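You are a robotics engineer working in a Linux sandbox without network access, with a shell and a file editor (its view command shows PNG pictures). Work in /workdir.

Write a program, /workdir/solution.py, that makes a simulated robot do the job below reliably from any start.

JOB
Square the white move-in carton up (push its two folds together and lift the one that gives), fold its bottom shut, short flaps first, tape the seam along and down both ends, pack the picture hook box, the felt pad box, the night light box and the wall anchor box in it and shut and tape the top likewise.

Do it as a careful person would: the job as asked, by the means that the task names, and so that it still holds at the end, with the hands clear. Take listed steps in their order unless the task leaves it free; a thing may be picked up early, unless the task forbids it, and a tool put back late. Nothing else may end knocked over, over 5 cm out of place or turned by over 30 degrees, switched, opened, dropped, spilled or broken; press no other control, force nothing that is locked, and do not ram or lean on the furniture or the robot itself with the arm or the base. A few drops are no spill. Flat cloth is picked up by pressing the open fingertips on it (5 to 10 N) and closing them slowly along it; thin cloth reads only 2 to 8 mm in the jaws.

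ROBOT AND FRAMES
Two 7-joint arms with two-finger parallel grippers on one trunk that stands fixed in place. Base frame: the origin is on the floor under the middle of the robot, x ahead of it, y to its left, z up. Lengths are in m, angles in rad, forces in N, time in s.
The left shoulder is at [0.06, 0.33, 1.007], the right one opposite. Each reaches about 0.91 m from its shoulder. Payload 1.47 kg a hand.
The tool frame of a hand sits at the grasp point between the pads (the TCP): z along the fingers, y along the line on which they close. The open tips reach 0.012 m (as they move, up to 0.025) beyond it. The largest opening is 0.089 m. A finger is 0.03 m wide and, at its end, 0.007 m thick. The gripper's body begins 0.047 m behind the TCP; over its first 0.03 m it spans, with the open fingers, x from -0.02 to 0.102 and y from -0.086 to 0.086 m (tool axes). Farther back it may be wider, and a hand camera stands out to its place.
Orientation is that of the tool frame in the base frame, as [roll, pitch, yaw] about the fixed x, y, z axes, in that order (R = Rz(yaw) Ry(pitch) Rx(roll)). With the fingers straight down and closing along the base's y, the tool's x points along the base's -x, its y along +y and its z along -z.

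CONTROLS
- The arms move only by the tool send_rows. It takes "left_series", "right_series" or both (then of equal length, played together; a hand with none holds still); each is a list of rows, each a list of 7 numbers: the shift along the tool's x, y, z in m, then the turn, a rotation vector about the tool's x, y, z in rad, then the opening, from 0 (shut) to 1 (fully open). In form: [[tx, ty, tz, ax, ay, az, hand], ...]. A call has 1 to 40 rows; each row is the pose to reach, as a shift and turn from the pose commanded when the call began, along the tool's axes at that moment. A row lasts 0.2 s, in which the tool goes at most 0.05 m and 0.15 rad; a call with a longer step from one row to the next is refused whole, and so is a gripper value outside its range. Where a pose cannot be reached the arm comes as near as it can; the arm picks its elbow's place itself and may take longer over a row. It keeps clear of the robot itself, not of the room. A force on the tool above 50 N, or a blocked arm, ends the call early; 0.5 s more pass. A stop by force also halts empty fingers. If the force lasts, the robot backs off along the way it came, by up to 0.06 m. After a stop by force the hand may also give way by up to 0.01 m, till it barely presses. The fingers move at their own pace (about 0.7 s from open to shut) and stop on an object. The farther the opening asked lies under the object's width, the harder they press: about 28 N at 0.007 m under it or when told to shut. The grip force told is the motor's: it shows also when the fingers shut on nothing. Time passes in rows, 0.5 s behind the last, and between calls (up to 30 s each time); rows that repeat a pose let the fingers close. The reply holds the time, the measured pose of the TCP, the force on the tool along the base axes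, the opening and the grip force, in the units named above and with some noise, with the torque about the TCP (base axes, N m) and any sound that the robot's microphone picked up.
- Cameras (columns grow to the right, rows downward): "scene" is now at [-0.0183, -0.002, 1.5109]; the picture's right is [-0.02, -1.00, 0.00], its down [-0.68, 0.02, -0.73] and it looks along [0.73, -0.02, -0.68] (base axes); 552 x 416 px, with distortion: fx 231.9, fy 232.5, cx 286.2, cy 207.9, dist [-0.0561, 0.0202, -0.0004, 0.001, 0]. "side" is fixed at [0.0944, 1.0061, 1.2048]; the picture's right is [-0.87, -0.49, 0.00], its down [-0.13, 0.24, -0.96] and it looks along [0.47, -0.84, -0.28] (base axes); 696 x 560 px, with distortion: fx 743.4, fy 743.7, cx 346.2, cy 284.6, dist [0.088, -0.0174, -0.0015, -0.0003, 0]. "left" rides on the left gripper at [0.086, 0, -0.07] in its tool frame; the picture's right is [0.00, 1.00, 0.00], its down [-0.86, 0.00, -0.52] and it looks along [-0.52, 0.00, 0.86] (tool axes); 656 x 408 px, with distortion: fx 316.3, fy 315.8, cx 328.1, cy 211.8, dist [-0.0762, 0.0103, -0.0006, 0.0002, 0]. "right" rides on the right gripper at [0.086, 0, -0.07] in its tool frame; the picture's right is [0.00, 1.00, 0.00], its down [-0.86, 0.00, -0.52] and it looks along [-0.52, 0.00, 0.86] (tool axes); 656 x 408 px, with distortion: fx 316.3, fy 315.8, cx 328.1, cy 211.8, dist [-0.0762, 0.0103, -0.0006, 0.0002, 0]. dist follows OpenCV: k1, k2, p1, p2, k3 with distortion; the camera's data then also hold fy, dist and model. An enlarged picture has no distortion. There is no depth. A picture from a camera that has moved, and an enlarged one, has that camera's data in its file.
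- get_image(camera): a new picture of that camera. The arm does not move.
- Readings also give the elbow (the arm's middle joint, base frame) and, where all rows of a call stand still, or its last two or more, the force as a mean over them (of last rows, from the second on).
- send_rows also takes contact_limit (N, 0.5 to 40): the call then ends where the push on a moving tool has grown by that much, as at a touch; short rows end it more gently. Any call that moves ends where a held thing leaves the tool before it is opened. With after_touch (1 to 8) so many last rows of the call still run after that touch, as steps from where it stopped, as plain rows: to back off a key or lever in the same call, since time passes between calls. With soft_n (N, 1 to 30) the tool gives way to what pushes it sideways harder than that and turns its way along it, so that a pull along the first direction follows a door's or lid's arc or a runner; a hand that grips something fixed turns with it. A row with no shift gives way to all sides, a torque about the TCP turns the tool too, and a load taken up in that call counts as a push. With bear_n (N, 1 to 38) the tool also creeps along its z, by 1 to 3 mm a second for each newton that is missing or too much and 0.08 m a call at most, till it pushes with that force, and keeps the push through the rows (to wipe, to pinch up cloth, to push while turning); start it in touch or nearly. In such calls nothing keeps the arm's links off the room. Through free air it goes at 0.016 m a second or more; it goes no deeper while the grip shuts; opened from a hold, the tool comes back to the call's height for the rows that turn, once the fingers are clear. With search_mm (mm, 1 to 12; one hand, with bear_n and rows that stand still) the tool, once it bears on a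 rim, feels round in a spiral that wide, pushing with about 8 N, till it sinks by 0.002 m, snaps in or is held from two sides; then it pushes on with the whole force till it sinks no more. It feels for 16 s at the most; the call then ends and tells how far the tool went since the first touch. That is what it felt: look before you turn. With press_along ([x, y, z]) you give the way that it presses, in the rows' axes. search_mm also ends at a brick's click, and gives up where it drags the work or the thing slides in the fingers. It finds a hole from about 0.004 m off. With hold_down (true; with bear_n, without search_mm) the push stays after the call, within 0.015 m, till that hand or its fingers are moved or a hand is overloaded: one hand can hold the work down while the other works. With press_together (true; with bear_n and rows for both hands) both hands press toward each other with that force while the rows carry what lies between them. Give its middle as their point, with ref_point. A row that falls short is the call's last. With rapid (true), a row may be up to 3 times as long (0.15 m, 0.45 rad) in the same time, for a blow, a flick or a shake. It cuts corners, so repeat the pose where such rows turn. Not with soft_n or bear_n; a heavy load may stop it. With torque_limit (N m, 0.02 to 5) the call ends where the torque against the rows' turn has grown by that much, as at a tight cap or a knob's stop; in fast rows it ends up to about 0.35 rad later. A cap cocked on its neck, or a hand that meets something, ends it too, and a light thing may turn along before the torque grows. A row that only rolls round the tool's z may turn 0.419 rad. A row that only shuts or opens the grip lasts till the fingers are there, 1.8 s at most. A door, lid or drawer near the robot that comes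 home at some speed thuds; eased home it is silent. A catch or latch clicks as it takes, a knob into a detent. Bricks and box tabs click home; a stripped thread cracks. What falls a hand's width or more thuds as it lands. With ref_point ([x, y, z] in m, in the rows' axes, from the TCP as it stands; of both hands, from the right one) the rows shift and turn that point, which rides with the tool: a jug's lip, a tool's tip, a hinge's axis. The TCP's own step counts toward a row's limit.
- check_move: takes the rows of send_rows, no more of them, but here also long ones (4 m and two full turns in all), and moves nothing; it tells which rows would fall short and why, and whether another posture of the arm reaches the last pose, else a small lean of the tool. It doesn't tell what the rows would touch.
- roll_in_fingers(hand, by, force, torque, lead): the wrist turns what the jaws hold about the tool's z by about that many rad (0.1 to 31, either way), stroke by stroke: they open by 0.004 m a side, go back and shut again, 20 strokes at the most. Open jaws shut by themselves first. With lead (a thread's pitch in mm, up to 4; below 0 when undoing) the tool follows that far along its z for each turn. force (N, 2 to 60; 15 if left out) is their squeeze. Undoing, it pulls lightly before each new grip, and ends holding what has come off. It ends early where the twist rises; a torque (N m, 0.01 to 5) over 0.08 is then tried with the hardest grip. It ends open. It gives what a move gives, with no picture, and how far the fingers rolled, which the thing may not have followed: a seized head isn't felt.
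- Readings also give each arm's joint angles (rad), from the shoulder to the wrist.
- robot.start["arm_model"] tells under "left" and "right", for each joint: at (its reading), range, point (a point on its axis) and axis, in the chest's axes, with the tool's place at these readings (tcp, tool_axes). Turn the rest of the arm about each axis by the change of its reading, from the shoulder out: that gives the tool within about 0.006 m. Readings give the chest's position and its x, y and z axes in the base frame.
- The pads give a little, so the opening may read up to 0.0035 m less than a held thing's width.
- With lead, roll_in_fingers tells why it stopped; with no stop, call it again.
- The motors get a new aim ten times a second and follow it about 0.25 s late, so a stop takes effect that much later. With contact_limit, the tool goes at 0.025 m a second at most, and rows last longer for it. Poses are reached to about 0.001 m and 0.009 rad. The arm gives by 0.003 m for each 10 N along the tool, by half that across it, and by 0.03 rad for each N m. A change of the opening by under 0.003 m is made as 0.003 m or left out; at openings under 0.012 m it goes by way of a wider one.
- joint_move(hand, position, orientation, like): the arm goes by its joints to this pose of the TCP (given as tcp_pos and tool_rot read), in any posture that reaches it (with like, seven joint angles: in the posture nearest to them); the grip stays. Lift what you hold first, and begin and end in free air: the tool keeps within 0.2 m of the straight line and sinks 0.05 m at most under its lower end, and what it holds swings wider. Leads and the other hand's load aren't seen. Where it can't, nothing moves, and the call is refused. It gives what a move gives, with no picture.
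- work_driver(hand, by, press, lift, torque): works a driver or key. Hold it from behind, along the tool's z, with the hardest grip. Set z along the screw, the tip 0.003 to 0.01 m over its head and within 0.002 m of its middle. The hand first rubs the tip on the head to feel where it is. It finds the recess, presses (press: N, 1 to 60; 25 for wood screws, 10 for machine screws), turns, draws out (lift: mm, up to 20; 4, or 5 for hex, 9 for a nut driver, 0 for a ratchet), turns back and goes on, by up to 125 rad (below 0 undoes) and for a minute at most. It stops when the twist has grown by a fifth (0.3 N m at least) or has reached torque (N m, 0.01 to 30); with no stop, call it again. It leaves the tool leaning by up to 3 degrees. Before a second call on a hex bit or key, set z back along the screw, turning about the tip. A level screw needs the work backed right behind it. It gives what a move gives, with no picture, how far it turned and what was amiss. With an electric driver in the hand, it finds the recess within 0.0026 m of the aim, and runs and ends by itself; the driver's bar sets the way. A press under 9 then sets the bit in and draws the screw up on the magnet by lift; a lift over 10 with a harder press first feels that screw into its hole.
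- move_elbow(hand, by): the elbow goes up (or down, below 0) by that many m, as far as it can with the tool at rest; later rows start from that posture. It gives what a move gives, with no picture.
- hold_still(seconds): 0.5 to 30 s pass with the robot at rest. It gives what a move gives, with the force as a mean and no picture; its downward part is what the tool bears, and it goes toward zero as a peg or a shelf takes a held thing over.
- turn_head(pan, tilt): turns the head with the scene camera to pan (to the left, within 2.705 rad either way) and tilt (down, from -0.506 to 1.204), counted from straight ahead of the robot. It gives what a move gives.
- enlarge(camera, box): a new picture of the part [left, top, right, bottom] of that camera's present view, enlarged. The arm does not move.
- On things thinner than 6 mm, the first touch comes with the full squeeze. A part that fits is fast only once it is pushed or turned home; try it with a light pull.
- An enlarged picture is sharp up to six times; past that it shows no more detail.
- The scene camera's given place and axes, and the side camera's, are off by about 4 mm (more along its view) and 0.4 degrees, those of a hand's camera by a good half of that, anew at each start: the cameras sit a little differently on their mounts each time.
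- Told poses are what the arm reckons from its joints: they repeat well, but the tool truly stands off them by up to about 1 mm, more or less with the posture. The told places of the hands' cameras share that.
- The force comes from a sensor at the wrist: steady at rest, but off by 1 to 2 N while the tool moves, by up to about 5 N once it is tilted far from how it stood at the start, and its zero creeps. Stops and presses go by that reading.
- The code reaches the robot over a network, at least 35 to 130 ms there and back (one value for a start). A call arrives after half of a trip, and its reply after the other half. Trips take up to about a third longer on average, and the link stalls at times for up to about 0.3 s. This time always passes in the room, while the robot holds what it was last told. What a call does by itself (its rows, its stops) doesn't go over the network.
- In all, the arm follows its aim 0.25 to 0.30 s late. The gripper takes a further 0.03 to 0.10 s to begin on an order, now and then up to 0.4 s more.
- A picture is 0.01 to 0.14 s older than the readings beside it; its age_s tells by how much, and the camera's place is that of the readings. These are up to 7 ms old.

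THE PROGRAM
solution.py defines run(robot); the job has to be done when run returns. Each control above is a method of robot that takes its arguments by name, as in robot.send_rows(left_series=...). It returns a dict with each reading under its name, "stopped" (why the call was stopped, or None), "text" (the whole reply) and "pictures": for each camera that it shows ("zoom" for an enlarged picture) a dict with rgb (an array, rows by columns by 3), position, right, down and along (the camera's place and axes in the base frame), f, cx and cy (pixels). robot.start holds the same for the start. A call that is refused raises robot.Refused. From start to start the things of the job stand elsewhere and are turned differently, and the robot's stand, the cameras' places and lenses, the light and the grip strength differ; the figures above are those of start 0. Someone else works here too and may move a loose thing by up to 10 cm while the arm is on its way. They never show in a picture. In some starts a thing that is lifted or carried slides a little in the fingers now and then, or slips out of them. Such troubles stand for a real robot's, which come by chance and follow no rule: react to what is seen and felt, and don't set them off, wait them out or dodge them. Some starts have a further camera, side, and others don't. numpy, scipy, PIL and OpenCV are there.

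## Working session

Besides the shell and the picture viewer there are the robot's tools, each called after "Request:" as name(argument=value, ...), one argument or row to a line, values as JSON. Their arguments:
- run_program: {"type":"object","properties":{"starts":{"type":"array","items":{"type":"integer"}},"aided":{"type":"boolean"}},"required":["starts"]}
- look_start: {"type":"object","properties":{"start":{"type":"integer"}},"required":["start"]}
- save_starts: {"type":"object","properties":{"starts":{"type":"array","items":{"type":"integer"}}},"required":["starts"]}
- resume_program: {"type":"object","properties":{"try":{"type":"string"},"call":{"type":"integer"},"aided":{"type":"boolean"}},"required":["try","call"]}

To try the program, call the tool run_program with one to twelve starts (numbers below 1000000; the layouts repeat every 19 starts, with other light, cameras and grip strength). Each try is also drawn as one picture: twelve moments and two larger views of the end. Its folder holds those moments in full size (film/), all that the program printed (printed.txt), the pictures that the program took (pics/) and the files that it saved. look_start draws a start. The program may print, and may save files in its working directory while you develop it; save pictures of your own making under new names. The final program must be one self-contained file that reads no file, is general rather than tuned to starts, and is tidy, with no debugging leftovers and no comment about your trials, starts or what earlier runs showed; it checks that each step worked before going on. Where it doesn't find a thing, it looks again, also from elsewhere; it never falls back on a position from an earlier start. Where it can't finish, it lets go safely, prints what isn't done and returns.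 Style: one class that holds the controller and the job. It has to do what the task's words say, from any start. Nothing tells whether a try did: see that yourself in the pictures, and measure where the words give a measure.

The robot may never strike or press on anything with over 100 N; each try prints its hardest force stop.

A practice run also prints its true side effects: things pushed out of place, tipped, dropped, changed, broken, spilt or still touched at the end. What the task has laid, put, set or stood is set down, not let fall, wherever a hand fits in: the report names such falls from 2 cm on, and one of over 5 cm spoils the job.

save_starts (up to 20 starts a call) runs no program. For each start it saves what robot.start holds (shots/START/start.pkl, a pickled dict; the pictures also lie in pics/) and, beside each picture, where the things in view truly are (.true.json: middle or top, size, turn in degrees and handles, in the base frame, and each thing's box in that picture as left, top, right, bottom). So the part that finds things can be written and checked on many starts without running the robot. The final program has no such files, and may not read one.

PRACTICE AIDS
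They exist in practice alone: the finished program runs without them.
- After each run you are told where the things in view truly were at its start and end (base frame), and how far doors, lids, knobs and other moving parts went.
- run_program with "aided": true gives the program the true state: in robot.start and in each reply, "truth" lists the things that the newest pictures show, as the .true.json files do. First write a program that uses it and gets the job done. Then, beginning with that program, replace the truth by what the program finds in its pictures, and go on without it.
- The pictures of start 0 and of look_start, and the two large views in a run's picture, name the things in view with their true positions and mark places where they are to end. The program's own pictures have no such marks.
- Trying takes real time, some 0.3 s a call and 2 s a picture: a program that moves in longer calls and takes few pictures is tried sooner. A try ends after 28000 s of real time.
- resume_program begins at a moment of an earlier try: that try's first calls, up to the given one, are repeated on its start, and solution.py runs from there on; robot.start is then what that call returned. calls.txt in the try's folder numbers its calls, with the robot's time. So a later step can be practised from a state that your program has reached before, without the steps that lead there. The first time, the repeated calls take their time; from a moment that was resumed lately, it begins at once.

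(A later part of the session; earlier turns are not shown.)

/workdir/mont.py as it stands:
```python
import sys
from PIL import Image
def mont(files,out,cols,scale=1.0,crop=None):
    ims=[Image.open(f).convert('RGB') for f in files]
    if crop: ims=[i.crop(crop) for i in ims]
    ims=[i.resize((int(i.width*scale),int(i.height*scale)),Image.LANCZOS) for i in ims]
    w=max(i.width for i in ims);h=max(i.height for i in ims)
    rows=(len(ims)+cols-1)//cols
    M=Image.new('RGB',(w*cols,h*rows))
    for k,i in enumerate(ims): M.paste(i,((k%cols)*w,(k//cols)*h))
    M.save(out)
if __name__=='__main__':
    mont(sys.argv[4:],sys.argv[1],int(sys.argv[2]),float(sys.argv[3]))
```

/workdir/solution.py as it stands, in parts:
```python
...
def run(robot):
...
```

```bash
cd /workdir && diff <(cat lib.py) runs/014_start1/solution.py | grep '^>' | cut -c3- | tail -60; echo ------; cat runs/014_start1/log.txt | cut -c1-260; cat shots/1/pics/000_scene.true.json | head -c 6000
```

```text
        return s.pic(cam,[int(u-w),int(v-0.77*w),int(u+w),int(v+0.77*w)])
def run(robot):
    b=B(robot)
    b.zoom('scene',[0.6,-0.25,0.85],0.35)
    C=b.T['C']; c=A(C['centre']); u=A([cosd(C['yaw']),sind(C['yaw']),0]); h=np.cross(Z,u); c=c-0.03*h; c[2]=0.7435
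    a=20; g=0.05
    Rr=framex(-u*sind(a)-Z*cosd(a),h); n=u*cosd(a)-Z*sind(a); Rl=framex(u*sind(15)-Z*cosd(15),h)
    def notch(ph,pre=0.004):
        P=c+u*(0.11+0.15*cosd(ph))+Z*0.15*sind(ph)
        drop=np.interp(ph,[25,70],[-0.0008,0.0135])
        L=P-Z*drop+u*(0.0035*sind(ph)-max(0,drop)*min(sind(a)/cosd(a),cosd(ph)/max(1e-3,sind(ph))))-(u*cosd(min(ph,45))+Z*sind(min(ph,45))*(ph>10))*pre
        return L-n*g/2-Rr[:,2]*reach(g)
    pl=tip(c-u*0.116,Rl)
    b.path(left=[(pl+Z*0.15-u*0.03,Rl,0),(pl-u*0.015+Z*0.02,),(pl-u*0.015+Z*0.005,)],right=[(notch(2,-0.012)+Z*0.15,Rr,g/0.089),(notch(2,-0.012)+Z*0.02,),(notch(2,-0.012),)])
    b.go('left',pl-u*0.015-Z*0.01,contact_limit=2,step=0.002)
    pl[2]=b.cmd['left'][0][2]+0.0003
    b.path(left=[(pl,)],right=[(notch(2,0.0),)],step=0.005)
    b.path(left=[(pl+u*0.008,)],right=[(notch(2,0.008),)],step=0.003)
    b.zoom('scene',[0.6,-0.25,0.85],0.35)
    for a0,a1 in((2,5),(5,10),(10,20),(20,30),(30,50),(50,70),(70,90),(90,100)):
        b.path(right=[(notch(x,np.interp(x,[20,60],[0.008,0])),) for x in np.linspace(a0,a1,5)[1:]],left=[(pl+u*np.interp(x,[20,60],[0.008,0]),) for x in np.linspace(a0,a1,5)[1:]])
        if np.linalg.norm(b.last['right_ft_force'])>25: return
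    b.zoom('scene',[0.6,-0.25,0.85],0.35)
    b.go('left',pl-u*0.08+Z*0.06)
    b.go('left',pl-u*0.2+Z*0.2)
    for top in(120,140):
        b.path(right=[(notch(x,0),) for x in range(100,top+1,5)])
        b.zoom('scene',[0.6,-0.25,0.85],0.35)
        b.path(right=[(notch(x,0),) for x in range(top,99,-5)])
        if top>130:
            b.path(right=[(notch(x,0),) for x in range(100,69,-5)]+[(notch(60,-0.02)+Z*0.04,)])
            b.hold(2)
    b.zoom('scene',[0.6,-0.25,0.85],0.35)
------
3 t=10.8 L[0.5585, -0.0927, 0.7717] F[0.1, 0.9, -0.6] w0.0 R[0.5586, -0.4868, 0.7796] F[0.1, 0.2, 0.0] w0.0499  | C[0.59, -0.23, 0.742]y-90.0t0 lw=2 rw=2
4 t=12.5 L[0.5588, -0.0925, 0.7652] F[0.2, 0.3, 0.0] w0.0  left OFF 0.0081 0.003 stopped in row 6 (left hand): the force on the tool changed by as much as was asked; the c | C[0.59, -0.23, 0.742]y-90.0t0 lw=2 rw=2
5 t=13.9 L[0.5598, -0.1081, 0.7652] F[0.2, 0.4, -0.4] w0.0 R[0.5586, -0.4746, 0.7794] F[0.0, -0.1, 0.2] w0.0499  | C[0.59, -0.23, 0.742]y-90.0t0 lw=2 rw=2
6 t=15.2 L[0.5625, -0.1106, 0.7654] F[-0.7, 8.0, 2.2] w0.0 R[0.5583, -0.4728, 0.7809] F[-0.3, -7.5, -0.1] w0.0512  lerr[ 0.0025  0.0051 -0.0001] rerr[-0.0017 -0.0065  0.0014] | C[0.592, -0.231, 0.742]y-90.0t0 lw=2 rw=2
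8 t=16.7 L[0.5626, -0.1106, 0.7654] F[-0.8, 7.7, 1.7] w0.0 R[0.5581, -0.4727, 0.7881] F[0.1, -7.1, -0.2] w0.0512  lerr[ 0.0026  0.0051 -0.0001] rerr[-0.0019 -0.0066  0.0007] | C[0.592, -0.231, 0.744]y-90.0t1 lw=2 rw=2
9 t=18.1 L[0.5627, -0.1105, 0.7654] F[-0.6, 7.7, 1.7] w0.0 R[0.5583, -0.4715, 0.802] F[-0.1, -7.7, 0.1] w0.0512  lerr[ 0.0027  0.0052 -0.0001] rerr[-0.0017 -0.0067  0.0017] | C[0.592, -0.231, 0.748]y-90.0t4 lw=2 rw=2
10 t=19.5 L[0.5628, -0.1102, 0.7654] F[-0.7, 8.5, 1.9] w0.0 R[0.5582, -0.4684, 0.8249] F[0.1, -9.9, 1.0] w0.052  lerr[ 0.0028  0.0055 -0.0001] rerr[-0.0018 -0.0095  0.002 ] | C[0.592, -0.23, 0.755]y-90.0t7 lw=2.1 rw=2.1
11 t=21.0 L[0.563, -0.1076, 0.7654] F[-0.4, 9.5, 2.2] w0.0 R[0.5587, -0.4613, 0.8478] F[-0.2, -12.0, 2.0] w0.052  lerr[ 0.003   0.0061 -0.0001] rerr[-0.0013 -0.0108  0.0031] | C[0.592, -0.227, 0.762]y-90.0t11 lw=2.1 rw=2.1
12 t=23.0 L[0.5628, -0.106, 0.7655] F[0.0, 6.2, 1.3] w0.0 R[0.5593, -0.4239, 0.8821] F[-0.2, -5.1, 2.0] w0.0508  lerr[0.0028 0.0037 0.    ] rerr[-0.0007 -0.0045  0.0023] | C[0.592, -0.23, 0.742]y-90.0t0 lw=46.9 rw=46.9
13 t=24.4 L[0.5623, -0.1031, 0.7665] F[-1.0, 8.2, 2.5] w0.0 R[0.5602, -0.3822, 0.9093] F[-3.6, -8.4, 12.5] w0.0516  lerr[0.0023 0.0046 0.001 ] rerr[ 0.0002 -0.0082  0.0084] | C[0.592, -0.229, 0.742]y-90.0t0 lw=65.9 rw=65.9
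14 t=25.8 L[0.5697, -0.092, 0.7684] F[-1.7, 25.3, 6.9] w0.0 R[0.5637, -0.3422, 0.9218] F[0.1, -16.7, 14.9] w0.0532  lerr[0.0097 0.0157 0.0029] rerr[ 0.0037 -0.0144  0.0118] | C[0.598, -0.235, 0.742]y-91.0t0 lw=83.5 rw=83.5
15 t=27.3 L[0.5654, -0.0999, 0.7651] F[-0.3, 13.4, 0.9] w0.0 R[0.5608, -0.3152, 0.9102] F[-0.3, -14.0, 2.5] w0.0528  lerr[ 0.0054  0.0078 -0.0004] rerr[ 0.0008 -0.0111  0.0025] | C[0.594, -0.291, 0.746]y-91.0t2 lw=118.2 rw=118.2
17 t=28.7 L[0.5599, -0.0278, 0.8247] F[-0.1, 0.8, -0.6] w0.0  | C[0.593, -0.262, 0.742]y-90.0t0 lw=111.8 rw=111.8
18 t=30.3 L[0.56, 0.0927, 0.9651] F[-0.1, 0.8, -0.8] w0.0  | C[0.593, -0.248, 0.742]y-91.0t0 lw=106.5 rw=106.5
19 t=32.0 R[0.5607, -0.2591, 0.8913] F[0.6, 0.6, 3.6] w0.0504  | C[0.595, -0.226, 0.742]y-92.0t0 lw=118.1 rw=118.1
21 t=33.7 R[0.5603, -0.304, 0.9076] F[0.0, -0.3, 0.8] w0.0499  | C[0.595, -0.226, 0.742]y-92.0t0 lw=98.4 rw=98.4
22 t=36.1 R[0.563, -0.2299, 0.8643] F[-2.5, -3.6, 14.7] w0.0516  rerr[ 0.003  -0.0022  0.0079] | C[0.597, -0.225, 0.742]y-92.0t0 lw=135 rw=135
24 t=37.5 R[0.5601, -0.2493, 0.8809] F[0.1, 0.2, 1.1] w0.0499  right OFF 0.0610 0.005 stopped in row 4 (right hand): the held thing left the tool; the commanded pose is now the | C[0.593, -0.228, 0.742]y-91.0t0 lw=125.7 rw=125.7
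25 t=40.1 R[0.5601, -0.4122, 0.9466] F[0.0, 0.3, -0.2] w0.0499  | C[0.595, -0.231, 0.742]y-91.0t0 lw=73.1 rw=73.1
26 t=42.7 L[0.5606, 0.0927, 0.9649] F[-0.1, 0.3, -0.7] w0.0 R[0.56, -0.4128, 0.9473] F[-0.1, 0.0, 0.0] w0.0499 hold | C[0.595, -0.231, 0.742]y-91.0t0 lw=73.1 rw=73.1
{"time_s": 0.0, "things": [{"name": "picture hook box", "centre": [0.652, 0.213, 0.766], "size": [0.082, 0.052, 0.034], "yaw": -79.0, "tilt": 0, "foot_top_z": [0.749, 0.783], "box": [208, 187, 235, 208]}, {"name": "white move-in carton inside", "top": [0.545, -0.23, 0.818], "size": [0.208, 0.138], "yaw": -90.0}, {"name": "felt pad box", "centre": [0.674, 0.099, 0.763], "size": [0.084, 0.048, 0.028], "yaw": -79.0, "tilt": 0, "foot_top_z": [0.749, 0.777], "box": [243, 183, 269, 202]}, {"name": "night light box", "centre": [0.75, 0.233, 0.768], "size": [0.078, 0.056, 0.038], "yaw": -79.0, "tilt": 0, "foot_top_z": [0.749, 0.787], "box": [207, 166, 232, 187]}, {"name": "wall anchor box", "centre": [0.772, 0.119, 0.765], "size": [0.08, 0.05, 0.033], "yaw": -79.0, "tilt": 0, "foot_top_z": [0.749, 0.782], "box": [239, 163, 264, 182]}, {"name": "white move-in carton left bottom flap", "centre": [0.505, -0.195, 0.748], "handles": [[0.475, -0.219, 0.749]], "moves": "turns", "axis": [0.0, -1.0, 0.03], "pivot": [0.543, -0.195, 0.748], "now": 0.0, "shut_open": [90.0, 0.0], "box": [324, 224, 374, 246]}, {"name": "white move-in carton front bottom flap", "centre": [0.501, -0.23, 0.742], "handles": [[0.471, -0.194, 0.742]], "moves": "turns", "axis": [0.0, 1.0, 0.0], "pivot": [0.539, -0.23, 0.742], "now": 0.0, "shut_open": [90.0, 0.0], "box": [324, 227, 397, 248]}, {"name": "white move-in carton left wall", "centre": [0.59, -0.195, 0.748], "moves": "turns", "axis": [-1.0, 0.0, 0.0], "pivot": [0.59, -0.27, 0.749],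 "now": 2.0, "shut_open": [90.0, 0.0], "box": [320, 202, 370, 226]}, {"name": "white move-in carton back bottom flap", "centre": [0.501, -0.38, 0.751], "handles": [[0.471, -0.416, 0.751]], "moves": "turns", "axis": [0.0, -1.0, 0.0], "pivot": [0.539, -0.38, 0.751], "now": 0.0, "shut_open": [90.0, 0.0], "box": [371, 224, 446, 246]}, {"name": "white move-in carton right bottom flap", "centre": [0.505, -0.415, 0.744], "handles": [[0.475, -0.391, 0.744]], "moves": "turns", "axis": [0.0, 1.0, -0.03], "pivot": [0.543, -0.415, 0.744], "now": -0.0, "shut_open": [90.0, 0.0]}, {"name": "white move-in carton back wall", "centre": [0.59, -0.38, 0.751], "moves": "turns", "axis": [-1.0, 0.0, 0.0], "pivot": [0.59, -0.49, 0.749], "now": 178.0, "shut_open": [90.0, 0.0], "box": [364, 200, 438, 226]}, {"name": "white move-in carton left top flap", "centre": [0.675, -0.195, 0.748], "handles": [[0.705, -0.195, 0.748]], "moves": "turns", "axis": [0.0, 1.0, -0.03], "pivot": [0.637, -0.195, 0.748], "now": 0.0, "shut_open": [90.0, 0.0], "box": [319, 186, 363, 204]}, {"name": "white move-in carton front top flap", "centre": [0.679, -0.23, 0.742], "handles": [[0.709, -0.23, 0.742]], "moves": "turns", "axis": [0.0, -1.0, 0.0], "pivot": [0.641, -0.23, 0.742], "now": 0.0, "shut_open": [90.0, 0.0], "box": [319, 187, 365, 202]}, {"name": "white move-in carton right wall", "centre": [0.59, -0.415, 0.744], "moves": "turns", "axis": [-1.0, 0.0, 0.0], "pivot": [0.59, -0.34, 0.743], "now": 2.0, "shut_open": [90.0, 0.0]}, {"name": "white move-in carton back top flap", "centre": [0.679, -0.38, 0.751], "handles": [[0.709, -0.38, 0.751]], "moves": "turns", "axis": [0.0, 1.0, 0.0], "pivot": [0.641, -0.38, 0.751], "now": 0.0, "shut_open": [90.0, 0.0], "box": [362, 184, 427, 201]}, {"name": "white move-in carton right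 top flap", "centre": [0.675, -0.415, 0.744], "handles": [[0.705, -0.415, 0.744]], "moves": "turns", "axis": [0.0, -1.0, 0.03], "pivot": [0.637, -0.415, 0.744], "now": -0.0, "shut_open": [90.0, 0.0]}]}
```

```bash
cd /workdir && for r in 015 016 017 018 019 020 021 022 023 024; do echo "=== $r"; python3 - <<EOF
import glob
s=open(glob.glob('runs/${r}_*/solution.py')[0]).read()
print(s[s.rfind('def run('):][:2600])
EOF
done
```

```text
=== 015
def run(robot):
    b=B(robot)
    b.go('right',b.cmd['right'][0]+[0,-0.03,0.08])
    roll(b,A([0.594,-0.253,0.817]),A([0.52,-0.21,0.865]),A([0,-1.,0]))
    b.hold(3)

=== 016
def run(robot):
    b=B(robot)
    c=A([0.52,-0.21,0.913]); u=A([cosd(-89),sind(-89),0]); h=np.cross(Z,u)
    def S(s,th,r=0.055,off=0.0):
        R=framex(-s*u*sind(10)-Z*cosd(10),s*u)
        P=c+s*u*0.1095+r*(-s*sind(th)*u+cosd(th)*Z)+(0.0035+off)*(s*cosd(th)*u+sind(th)*Z)
        return (P-R[:,2]*0.0245+R[:,0]*np.interp(th,[70,90],[0.011,-0.011]),R,0)
    def arc(a0,a1,**k):
        T=np.linspace(a0,a1,int(abs(a1-a0)/10)+2)[1:]
        b.path(left=[S(-1,t,**k) for t in T],right=[S(1,t,**k) for t in T])
    b.path(left=[(S(-1,0,0.13,0.02)),S(-1,0,off=0.02)],right=[S(1,0,0.13,0.02),S(1,0,off=0.02)])
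    arc(-5,30);arc(30,60);arc(60,90)
    b.zoom('scene',c,0.25)
    arc(90,20); b.hold(1)
    arc(20,112);arc(112,40); b.hold(1)
    arc(40,135)
    b.zoom('scene',c,0.25)
    arc(135,60); b.hold(1)
    arc(60,135); b.hold(20)
    arc(135,60); b.hold(1); b.hold(20)
    b.path(left=[(b.cmd['left'][0]+Z*0.1-u*0.05,)],right=[(b.cmd['right'][0]+Z*0.1+u*0.05,)])
    b.zoom('scene',c,0.25)

=== 017
def run(robot):
    b=B(robot)
    c=A([0.5205,-0.212,0.9165]); u=A([cosd(-89),sind(-89),0]); h=np.cross(Z,u)
    def S(s,th,r=0.055,off=0.0):
        R=framex(-s*u*sind(28)-Z*cosd(28),s*u)
        P=c+s*u*0.03+s*h*0.075+r*(-s*sind(th)*h+cosd(th)*Z)+(0.0035+off)*(s*cosd(th)*h+sind(th)*Z)
        return (P-R[:,2]*0.0245-R[:,0]*0.011+s*h*0.006*(th<80),R,0)
    def arc(a0,a1,**k):
        T=np.linspace(a0,a1,int(abs(a1-a0)/10)+2)[1:]
        b.path(left=[S(-1,t,**k) for t in T],right=[S(1,t,**k) for t in T])
    b.path(left=[(S(-1,0,0.13,0.02)),S(-1,0,off=0.02)],right=[S(1,0,0.13,0.02),S(1,0,off=0.02)])
    arc(-5,30);arc(30,60)
    b.zoom('scene',c,0.25)
    arc(60,80);arc(80,92)
    b.zoom('scene',c,0.25)
    b.hold(20)
    arc(90,40)
    b.path(left=[(b.cmd['left'][0]+Z*0.04-u*0.03,)],right=[(b.cmd['right'][0]+Z*0.1+u*0.15,)])
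    b.zoom('scene',c,0.25)
    R=S(-1,0)[1]
    def H(z,g=0.07): return (c-u*0.07+Z*(z+0.0035)-R[:,2]*reach(g)-R[:,0]*0.011,R,g/0.089)
    b.path(left=[H(0.08),H(0.06)])
    b.path(left=[H(0.02)],step=0.01)
    b.path(left=[H(0.0)],step=0.005)
    b.path(left=[H(-0.004)],step=0.005)
    b.zoom('scene',c,0.25)

=== 018
def run(robot):
    b=B(robot)
    c=A([0.52,-0.21,0.913]); u=A([cosd(-89),sind(-89),0]); h=np.cross(Z,u)
    shortarc(b,c,u,None,140); shortarc(b,c,u,140,150)
    b.zoom('scene',c,0.25)
    for t in(5,10,20,30):
        b.hold(t); shortarc(b,c,u,150,60)
        if min(b.T['C left bottom flap']['now'],b.T['C right bottom flap']['now'])>90 or t==30: break
        shortarc(b,c,u,60,150)
    b.path(left=[(b.cmd['left'][0]+Z*0.1-u*0.05,)],right=[(b.cmd['right'][0]+Z*0.1+u*0.05,)])
    b.zoom('scene',c,0.25)
    c=A(b.T['C inside']['top']);c[2]=0.9165
    if longarc(b,c,u,None,25)>12: return
    longarc(b,c,u,25,60)
    b.zoom('scene',c,0.25)
    longarc(b,c,u,60,85,r=0.048)
    b.zoom('scene',c,0.25)
    b.hold(10)
    longarc(b,c,u,85,30)
    b.path(left=[(b.cmd['left'][0]+Z*0.04-u*0.03,)],right=[(b.cmd['right'][0]+Z*0.1+u*0.15,)])
    b.zoom('scene',c,0.25)
    R=b.cmd['left'][1]
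    def H(z,g=0.07): return (c-u*0.07+Z*(z+0.0035)-R[:,2]*reach(g)-R[:,0]*0.011,R,g/0.089)
    b.path(left=[H(0.08),H(0.06)])
    b.path(left=[H(0.02)],step=0.01)
    b.path(left=[H(0.0)],step=0.005)
    b.path(left=[H(-0.008)],step=0.005)
    b.zoom('scene',c,0.25)

=== 019
def run(robot):
    b=B(robot)
    b.go('left',b.cmd['left'][0]-Z*0.007,step=0.003); b.go('left',b.cmd['left'][0]-Z*0.004,step=0.003)
    g=A([0.562,-0.592,0.773])
    b.jm('right',g+[-0.04,0,0.14],Rg,like=[-0.46,0.5,-0.42,2.04,-1.52,-0.71,1.])
    b.go('right',g+[-0.04,0,0.04],op=0.55)
    b.go('right',g,step=0.02)
    b.go('right',op=0)
    b.go('right',g+[0,0,0.06],step=0.01)
    b.go('right',g+[-0.03,0.02,0.33],step=0.03)
    u=A([cosd(-100),sind(-100),0]); T=-u; w=A([0.503,-0.319,0.92])+u*0.002
    p1,R1=gpose(w+u*0.15-Z*0.03,T,0); p0=b.cmd['right'][0]
    b.path(right=[(p0+(p1-p0)*k/6,rot(Z,-10*k/6)@Rg@rot(Z,-30*k)) for k in range(1,7)]+[(p1,R1)])
    log(b.last['right_joint angles'])
    b.go('right',*gpose(w+u*0.025-Z*0.065,T,0))
    b.zoom('scene',w,0.25)
    b.go('right',*gpose(w-Z*0.065,T,0),contact_limit=2,step=0.003); log((roller(b)-w)@u)
    b.go('right',b.cmd['right'][0]+T*0.006,step=0.003); b.hold(0.5)
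    for k in range(3): b.go('right',b.cmd['right'][0]+Z*0.018,step=0.005)
    b.zoom('scene',w,0.2); b.pic('right')
    b.go('right',*gpose(w+u*0.008+Z*0.005,T,0),step=0.005)
    b.go('right',*gpose(w-u*0.005+Z*0.011,T,0),step=0.005)
    for k in range(3): b.go('right',*gpose(w-u*0.025*(k+1)+Z*0.009,T,0),step=0.008)
    b.zoom('scene',w,0.2); b.pic('right')

=== 020
def run(robot):
    b=B(robot); b.op['left']=0.07/0.089; b.op['right']=0
    u=A([cosd(-100),sind(-100),0]); T=-u; w=A([0.503,-0.319,0.92])+u*0.002
    b.go('right',*gpose(w+u*0.002-Z*0.065,T,0),step=0.004); b.hold(1)
    b.go('right',*gpose(w+u*0.002-Z*0.035,T,0),step=0.004)
    b.go('right',*gpose(w+u*0.002-Z*0.003,T,0),step=0.004)
    for a in(25,50,70,90): b.go('right',*gpose(w+u*(0.0125-0.010*cosd(a))*cosd(a)+Z*(0.0125-0.003)*sind(a),T,0),step=0.003)
    for k in range(3): b.go('right',*gpose(w-u*0.025*(k+1)+Z*0.009,T,0),step=0.005)
    b.hold(0.5)
    b.zoom('scene',w,0.2)
    b.go('right',*gpose(w-u*0.085+Z*0.04,T,0),step=0.005)
    b.zoom('scene',w,0.2)

=== 021
def run(robot):
    b=B(robot)
    b.go('left',b.cmd['left'][0]-Z*0.007,step=0.003); b.go('left',b.cmd['left'][0]-Z*0.004,step=0.003)
    g=A([0.562,-0.592,0.773])
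    b.go('right',g+[-0.04,0,0.2],FWD); b.go('right',g+[-0.04,0,0.14],Rg); log(b.last['right_joint angles'])
    b.go('right',g+[-0.04,0,0.04],op=0.55)
    b.go('right',g,step=0.02); log(b.last['right_joint angles'])
    b.go('right',op=0)
    b.go('right',g+[0,0,0.06],step=0.01)
    b.go('right',g+[-0.03,0.02,0.33],step=0.03); log(b.last['right_joint angles'])
    u=A([cosd(-100),sind(-100),0]); T=-u; w=A([0.503,-0.319,0.92])+u*0.002
    p1,R1=gpose(w+u*0.15-Z*0.03,T,0); p0=b.cmd['right'][0]
    b.path(right=[(p0+(p1-p0)*k/6,rot(Z,-10*k/6)@Rg@rot(Z,-30*k)) for k in range(1,7)]+[(p1,R1)])
    log(b.last['right_joint angles'])
    if 'out of reach' in b.last['text']: return
    b.go('right',*gpose(w+u*0.025-Z*0.065,T,0))
    b.go('right',*gpose(w+u*0.002-Z*0.065,T,0),step=0.004); b.hold(1)
    b.go('right',*gpose(w+u*0.002-Z*0.035,T,0),step=0.004)
    b.go('right',*gpose(w+u*0.002-Z*0.003,T,0),step=0.004)
    for a in(25,50,70,90): b.go('right',*gpose(w+u*(0.0125-0.010*cosd(a))*cosd(a)+Z*(0.0125-0.003)*sind(a),T,0),step=0.003)
    for k in range(3): b.go('right',*gpose(w-u*0.025*(k+1)+Z*0.009,T,0),step=0.005)
    b.hold(0.5)
    b.zoom('scene',w,0.2)
    b.go('right',*gpose(w-u*0.085+Z*0.04,T,0),step=0.005)
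    b.zoom('scene',w,0.2)

=== 022
def run(robot):
    b=B(robot); b.op['left']=0.07/0.089
    u=A([cosd(-100),sind(-100),0]); T=-u; w=A([0.503,-0.319,0.92])+u*0.002
    b.go('left',b.cmd['left'][0]+Z*0.08,step=0.01); b.go('left',[0.35,0.5,1.1])
    b.go('right',*gpose(w-u*0.075+Z*0.02,T,0),step=0.005); b.zoom('scene',w-u*0.11,0.2)
    for k,z in((0.10,0.014),(0.125,0.014),(0.15,0.0125),(0.175,0.0115)):
        b.go('right',*gpose(w-u*k+Z*z,T,0),step=0.005)
    b.zoom('scene',w-u*0.11,0.2)
    b.go('right',*gpose(w-u*0.2+Z*0.010,T,50),step=0.01,ast=0.06); log(b.last['right_joint angles'])
    b.zoom('side',w-u*0.22,0.15)
    e=w-u*0.2235
    b.go('right',*gpose(e+Z*0.010,T,50),step=0.005)
    for a in(30,60,90): b.go('right',*gpose(e+0.011*(T*sind(a)+Z*cosd(a)),T,50),step=0.003)
    b.zoom('side',e,0.15)
    for k in(0.02,0.04,0.06): b.go('right',*gpose(e+0.010*T-Z*k,T,50),step=0.004)
    b.zoom('side',e,0.15)
    b.go('right',*gpose(e+0.04*T-Z*0.06,T,50),step=0.004)
    b.zoom('side',e,0.15)

=== 023
def run(robot):
    b=B(robot); b.op['left']=0.07/0.089
    u=A([cosd(-100),sind(-100),0]); T=-u; w=A([0.503,-0.319,0.92])+u*0.002
    e=w-u*0.2235
    b.path(right=[gpose(e+0.011*(T*sind(a)+Z*cosd(a)),T,50) for a in(30,60,90)],step=0.003)
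    for k in(0.015,0.03,0.045,0.06): b.go('right',*gpose(e+(0.008-k*0.3)*T-Z*k,T,50),step=0.003)
    p=e+(0.008-0.018)*T-Z*0.06
    for l in(42,35,28): b.go('right',*gpose(p,T,l),ast=0.03)
    b.go('right',*gpose(p+T*0.03,T,28),step=0.004)
    b.go('right',*gpose(p+T*0.03+Z*0.05,T,28),step=0.005)
    b.go('right',*gpose(p+T*0.03+Z*0.10,T,20),step=0.005)
    b.go('right',*gpose(p-T*0.25+Z*0.15,T,0))
    b.go('left',[0.5,0.1,0.95],framex([0,-0.5,-0.8],[0,1,0])); b.pic('left')

=== 024
def run(robot):
    b=B(robot); home(b)
    c=b.cams['side']; P=A([0.5,0.1,0.95]); v=P-c['position']; v[2]=0; v=unit(v); n=np.cross(Z,v); log(c['position'],v)
    if n[0]<0: n=-n
    b.go('right',[0.3,-0.55,1.1]) if c['position'][1]>0 else b.go('right',[0.25,-0.2,1.25])
    P[2]=c['position'][2]-0.2
    out=[]
    for x,op in((n,0.62),(v if v[0]>0 else -v,0.62),(v if v[0]>0 else -v,0)):
        R=framex(-Z,x); b.go('left',P,R,op); b.hold(0.5); z=b.zoom('side',P+Z*0.11,0.22); out.append((b.meas('left'),z))
    pickle.dump(out,open('grip.pkl','wb'))
```

View /workdir/v/ortho.png

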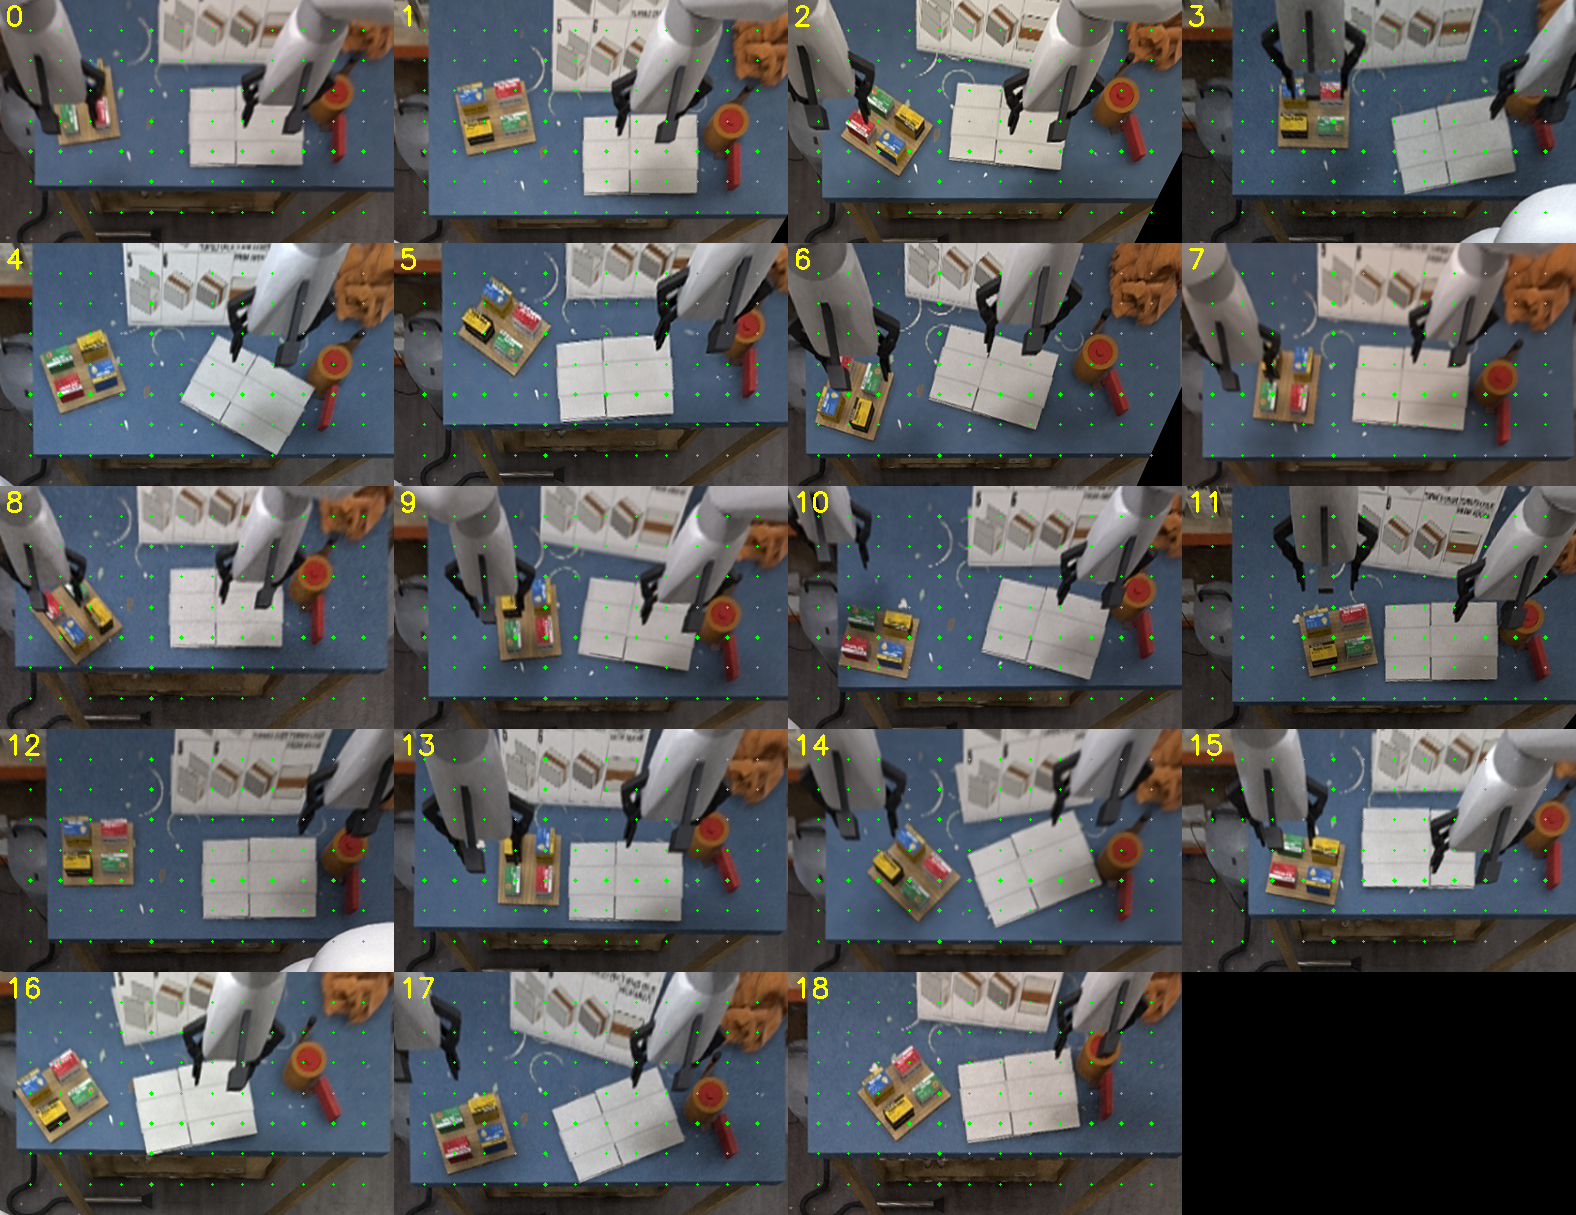

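```bash
cd /workdir && ls runs/022_start1 runs/022_start1/pics runs/021_start1/pics runs/018_start1/pics runs/015_start1/pics; python3 mont.py v/a.png 3 0.8 $(ls runs/015_start1/pics/*zoom*.png | tail -1) $(ls runs/018_start1/pics/*zoom*.png | tail -2) $(ls runs/021_start1/pics/*zoom*.png | tail -1) $(ls runs/022_start1/pics/*zoom*.png | tail -3| head -1) shots/1/pics/000_right.png; cat cam.py; cat kin.py plan.py
```

```text
runs/015_start1/pics:
037_zoom.json
037_zoom.png
042_scene.json
042_scene.png
043_zoom.json
043_zoom.png
045_zoom.json
045_zoom.png
049_zoom.json
049_zoom.png
051_zoom.json
051_zoom.png
055_zoom.json
055_zoom.png

runs/018_start1/pics:
064_scene.json
064_scene.png
065_zoom.json
065_zoom.png
084_zoom.json
084_zoom.png
089_zoom.json
089_zoom.png
091_zoom.json
091_zoom.png
096_zoom.json
096_zoom.png
102_zoom.json
102_zoom.png

runs/021_start1/pics:
104_zoom.json
104_zoom.png
132_scene.json
132_scene.png
133_zoom.json
133_zoom.png
135_zoom.json
135_zoom.png

runs/022_start1:
calls.txt
film
film.png
log.txt
pics
printed.txt
solution.py
truths.pkl

runs/022_start1/pics:
137_scene.json
137_scene.png
138_zoom.json
138_zoom.png
143_zoom.json
143_zoom.png
146_side.json
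146_side.png
147_zoom.json
147_zoom.png
152_zoom.json
152_zoom.png
156_zoom.json
156_zoom.png
158_zoom.json
158_zoom.png
import numpy as np, json, cv2
from PIL import Image
def load(p):
    p=p[:-4] if p.endswith('.png') else p
    c=json.load(open(p+'.json')); c={k:(np.array(v) if isinstance(v,list) else v) for k,v in c.items()}; c['rgb']=np.array(Image.open(p+'.png').convert('RGB')); return c
def proj(c,P):
    d=np.asarray(P,float)-c['position']; z=d@c['along']; x=d@c['right']/z; y=d@c['down']/z
    if 'dist' in c:
        k1,k2,p1,p2,k3=c['dist']; r=x*x+y*y; s=1+k1*r+k2*r*r+k3*r**3
        x,y=x*s+2*p1*x*y+p2*(r+2*x*x),y*s+p1*(r+2*y*y)+2*p2*x*y
    return np.stack([c['cx']+c['f']*x,c['cy']+c.get('fy',c['f'])*y],-1)
def ray(c,u,v):
    K=np.array([[c['f'],0,c['cx']],[0,c.get('fy',c['f']),c['cy']],[0,0,1]])
    x,y=cv2.undistortPoints(np.array([[[u,v]]],float),K,np.array(c.get('dist',np.zeros(5)),float))[0,0]
    d=c['along']+x*c['right']+y*c['down']; return d/np.linalg.norm(d)
def hit(c,u,v,z):
    d=ray(c,u,v); return c['position']+d*(z-c['position'][2])/d[2]
def tri(*obs):
    M=np.zeros((3,3));b=np.zeros(3)
    for c,u,v in obs:
        d=ray(c,u,v);Q=np.eye(3)-np.outer(d,d);M+=Q;b+=Q@c['position']
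    return np.linalg.solve(M,b)
def ortho(c,z,x0,x1,y0,y1,res=0.0005,grid=0.01):
    # image: up=+x, left=+y
    xs=np.arange(x1,x0,-res);ys=np.arange(y1,y0,-res)
    X,Y=np.meshgrid(xs,ys,indexing='ij');uv=proj(c,np.stack([X,Y,np.full_like(X,z)],-1)).astype(np.float32)
    im=cv2.remap(c['rgb'],uv[...,0],uv[...,1],cv2.INTER_CUBIC)
    if grid:
        for x in np.arange(np.ceil(x0/grid),x1/grid)*grid:
            r=int((x1-x)/res); cv2.putText(im,'%.2f'%x,(0,r),0,0.35,(255,255,0),1)
            for y in np.arange(np.ceil(y0/grid),y1/grid)*grid: cv2.circle(im,(int((y1-y)/res),r),1,(0,255,0),-1)
        for y in np.arange(np.ceil(y0/grid),y1/grid)[::2]*grid: cv2.putText(im,'%.2f'%y,(int((y1-y)/res)-18,12),0,0.35,(255,255,0),1)
    return im
import numpy as np, pickle
from scipy.spatial.transform import Rotation as Rot
st=pickle.load(open('/workdir/shots/0/start.pkl','rb'))
def rotm(a,t):
    K=np.array([[0,-a[2],a[1]],[a[2],0,-a[0]],[-a[1],a[0],0]]); return np.eye(3)+np.sin(t)*K+(1-np.cos(t))*K@K
class Arm:
    def __init__(s,h):
        m=st['arm_model'][h]; c=np.array(st['chest position'])
        s.q0=np.array(m['at']);s.rng=np.array(m['range']);s.pt=np.array(m['point'])+c;s.ax=np.array(m['axis']);s.ax/=np.linalg.norm(s.ax,axis=1)[:,None]
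        s.tcp=np.array(m['tcp'])+c;s.R=np.array(m['tool_axes']).T
    def fk(s,q):
        R=np.eye(3);t=np.zeros(3);P=[];Z=[]
        for i in range(7):
            P.append(R@s.pt[i]+t);Z.append(R@s.ax[i])
            Ri=rotm(s.ax[i],q[i]-s.q0[i]); t=t+R@(s.pt[i]-Ri@s.pt[i]);R=R@Ri
        return R@s.tcp+t,R@s.R,np.array(P),np.array(Z)
    def ik(s,p,R,q=None,it=80):
        q=s.q0.copy() if q is None else np.array(q,float)
        for _ in range(it):
            x,M,P,Z=s.fk(q); e=np.r_[p-x,0.3*Rot.from_matrix(R@M.T).as_rotvec()]
            if np.linalg.norm(e)<2e-4: break
            J=np.vstack([np.cross(Z,x-P).T,0.3*Z.T])
            dq=J.T@np.linalg.solve(J@J.T+1e-4*np.eye(6),e); dq*=min(1,0.3/max(1e-9,abs(dq).max()))
            q=np.clip(q+dq,s.rng[:,0]+0.02,s.rng[:,1]-0.02)
        return q,np.linalg.norm(e)
ARM={h:Arm(h) for h in('left','right')}
if __name__=='__main__':
    np.set_printoptions(precision=3,suppress=True)
    for h in ARM:
        print(h,ARM[h].fk(np.zeros(7)))
    print(ARM['left'].fk([0.532, -0.351, -0.497, 2.108, -0.168, 1.347, -3.044])[0])
from kin import *
from lib import *
def margin(a,q): return np.minimum(q-a.rng[:,0],a.rng[:,1]-q).min()
def iknull(a,p,R,q,it=30,gain=0.1):
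    q=np.array(q,float); mid=a.rng.mean(1); span=(a.rng[:,1]-a.rng[:,0])/2
    for k in range(it):
        x,M,P,Z=a.fk(q); e=np.r_[p-x,0.3*Rot.from_matrix(R@M.T).as_rotvec()]
        J=np.vstack([np.cross(Z,x-P).T,0.3*Z.T]); Ji=J.T@np.linalg.inv(J@J.T+1e-5*np.eye(6))
        g=-((q-mid)/span)**5/span; g=g+0.6*np.cross(Z,P[3]-P)[:,2]*(np.arange(7)<3)
        dq=Ji@e+(gain if k<it-4 else 0)*(np.eye(7)-Ji@J)@g; dq*=min(1,0.3/max(1e-9,abs(dq).max()))
        q=np.clip(q+dq,a.rng[:,0]+0.01,a.rng[:,1]-0.01)
    x,M,P,Z=a.fk(q); return q,np.linalg.norm(np.r_[p-x,0.3*Rot.from_matrix(R@M.T).as_rotvec()])
def postures(h,p,R,n=16,seed=0):
    a=ARM[h]; rs=np.random.RandomState(seed); out=[]
    for k in range(n):
        q=A([rs.uniform(-1.5,1.5),rs.uniform(0,1),rs.uniform(-1,1),rs.uniform(1,2.3),rs.uniform(-2.5,2.5),rs.uniform(-1,1.8),rs.uniform(-2.5,2.5)])
        q,e=iknull(a,p,R,q,60,0.5)
        if e<1e-3 and not any(abs(q-o).max()<0.5 for o in out): out.append(q)
    return out
def dense(W,step=0.03,ast=0.12):
    o=[W[0]]
    for (p0,R0),(p1,R1) in zip(W,W[1:]):
        rv=Rot.from_matrix(R0.T@R1).as_rotvec(); n=max(1,int(max(np.linalg.norm(A(p1)-p0)/step,np.linalg.norm(rv)/ast)))
        o+=[(A(p0)+(A(p1)-p0)*k/n,R0@Rot.from_rotvec(rv*k/n).as_matrix()) for k in range(1,n+1)]
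    return o
def follow(h,W,n=16,verbose=True):
    a=ARM[h]; res=[]
    for q0 in postures(h,*W[0],n=n):
        q=q0; Q=[]; E=0
        for p,R in dense(W):
            q,e=iknull(a,p,R,q,8); Q.append(q); E=max(E,e)
        Q=A(Q); m=min(margin(a,q) for q in Q); ez=min(a.fk(q)[2][3][2] for q in Q[::3])
        res.append((E,m,q0,q,ez,abs(np.diff(Q,axis=0)).max() if len(Q)>1 else 0))
        if verbose: print(h,'err %.4f margin %.2f elbowz %.2f maxstep %.2f'%(E,m,ez,res[-1][5]),np.round(q0,2),'->',np.round(q,2))
    return res
```

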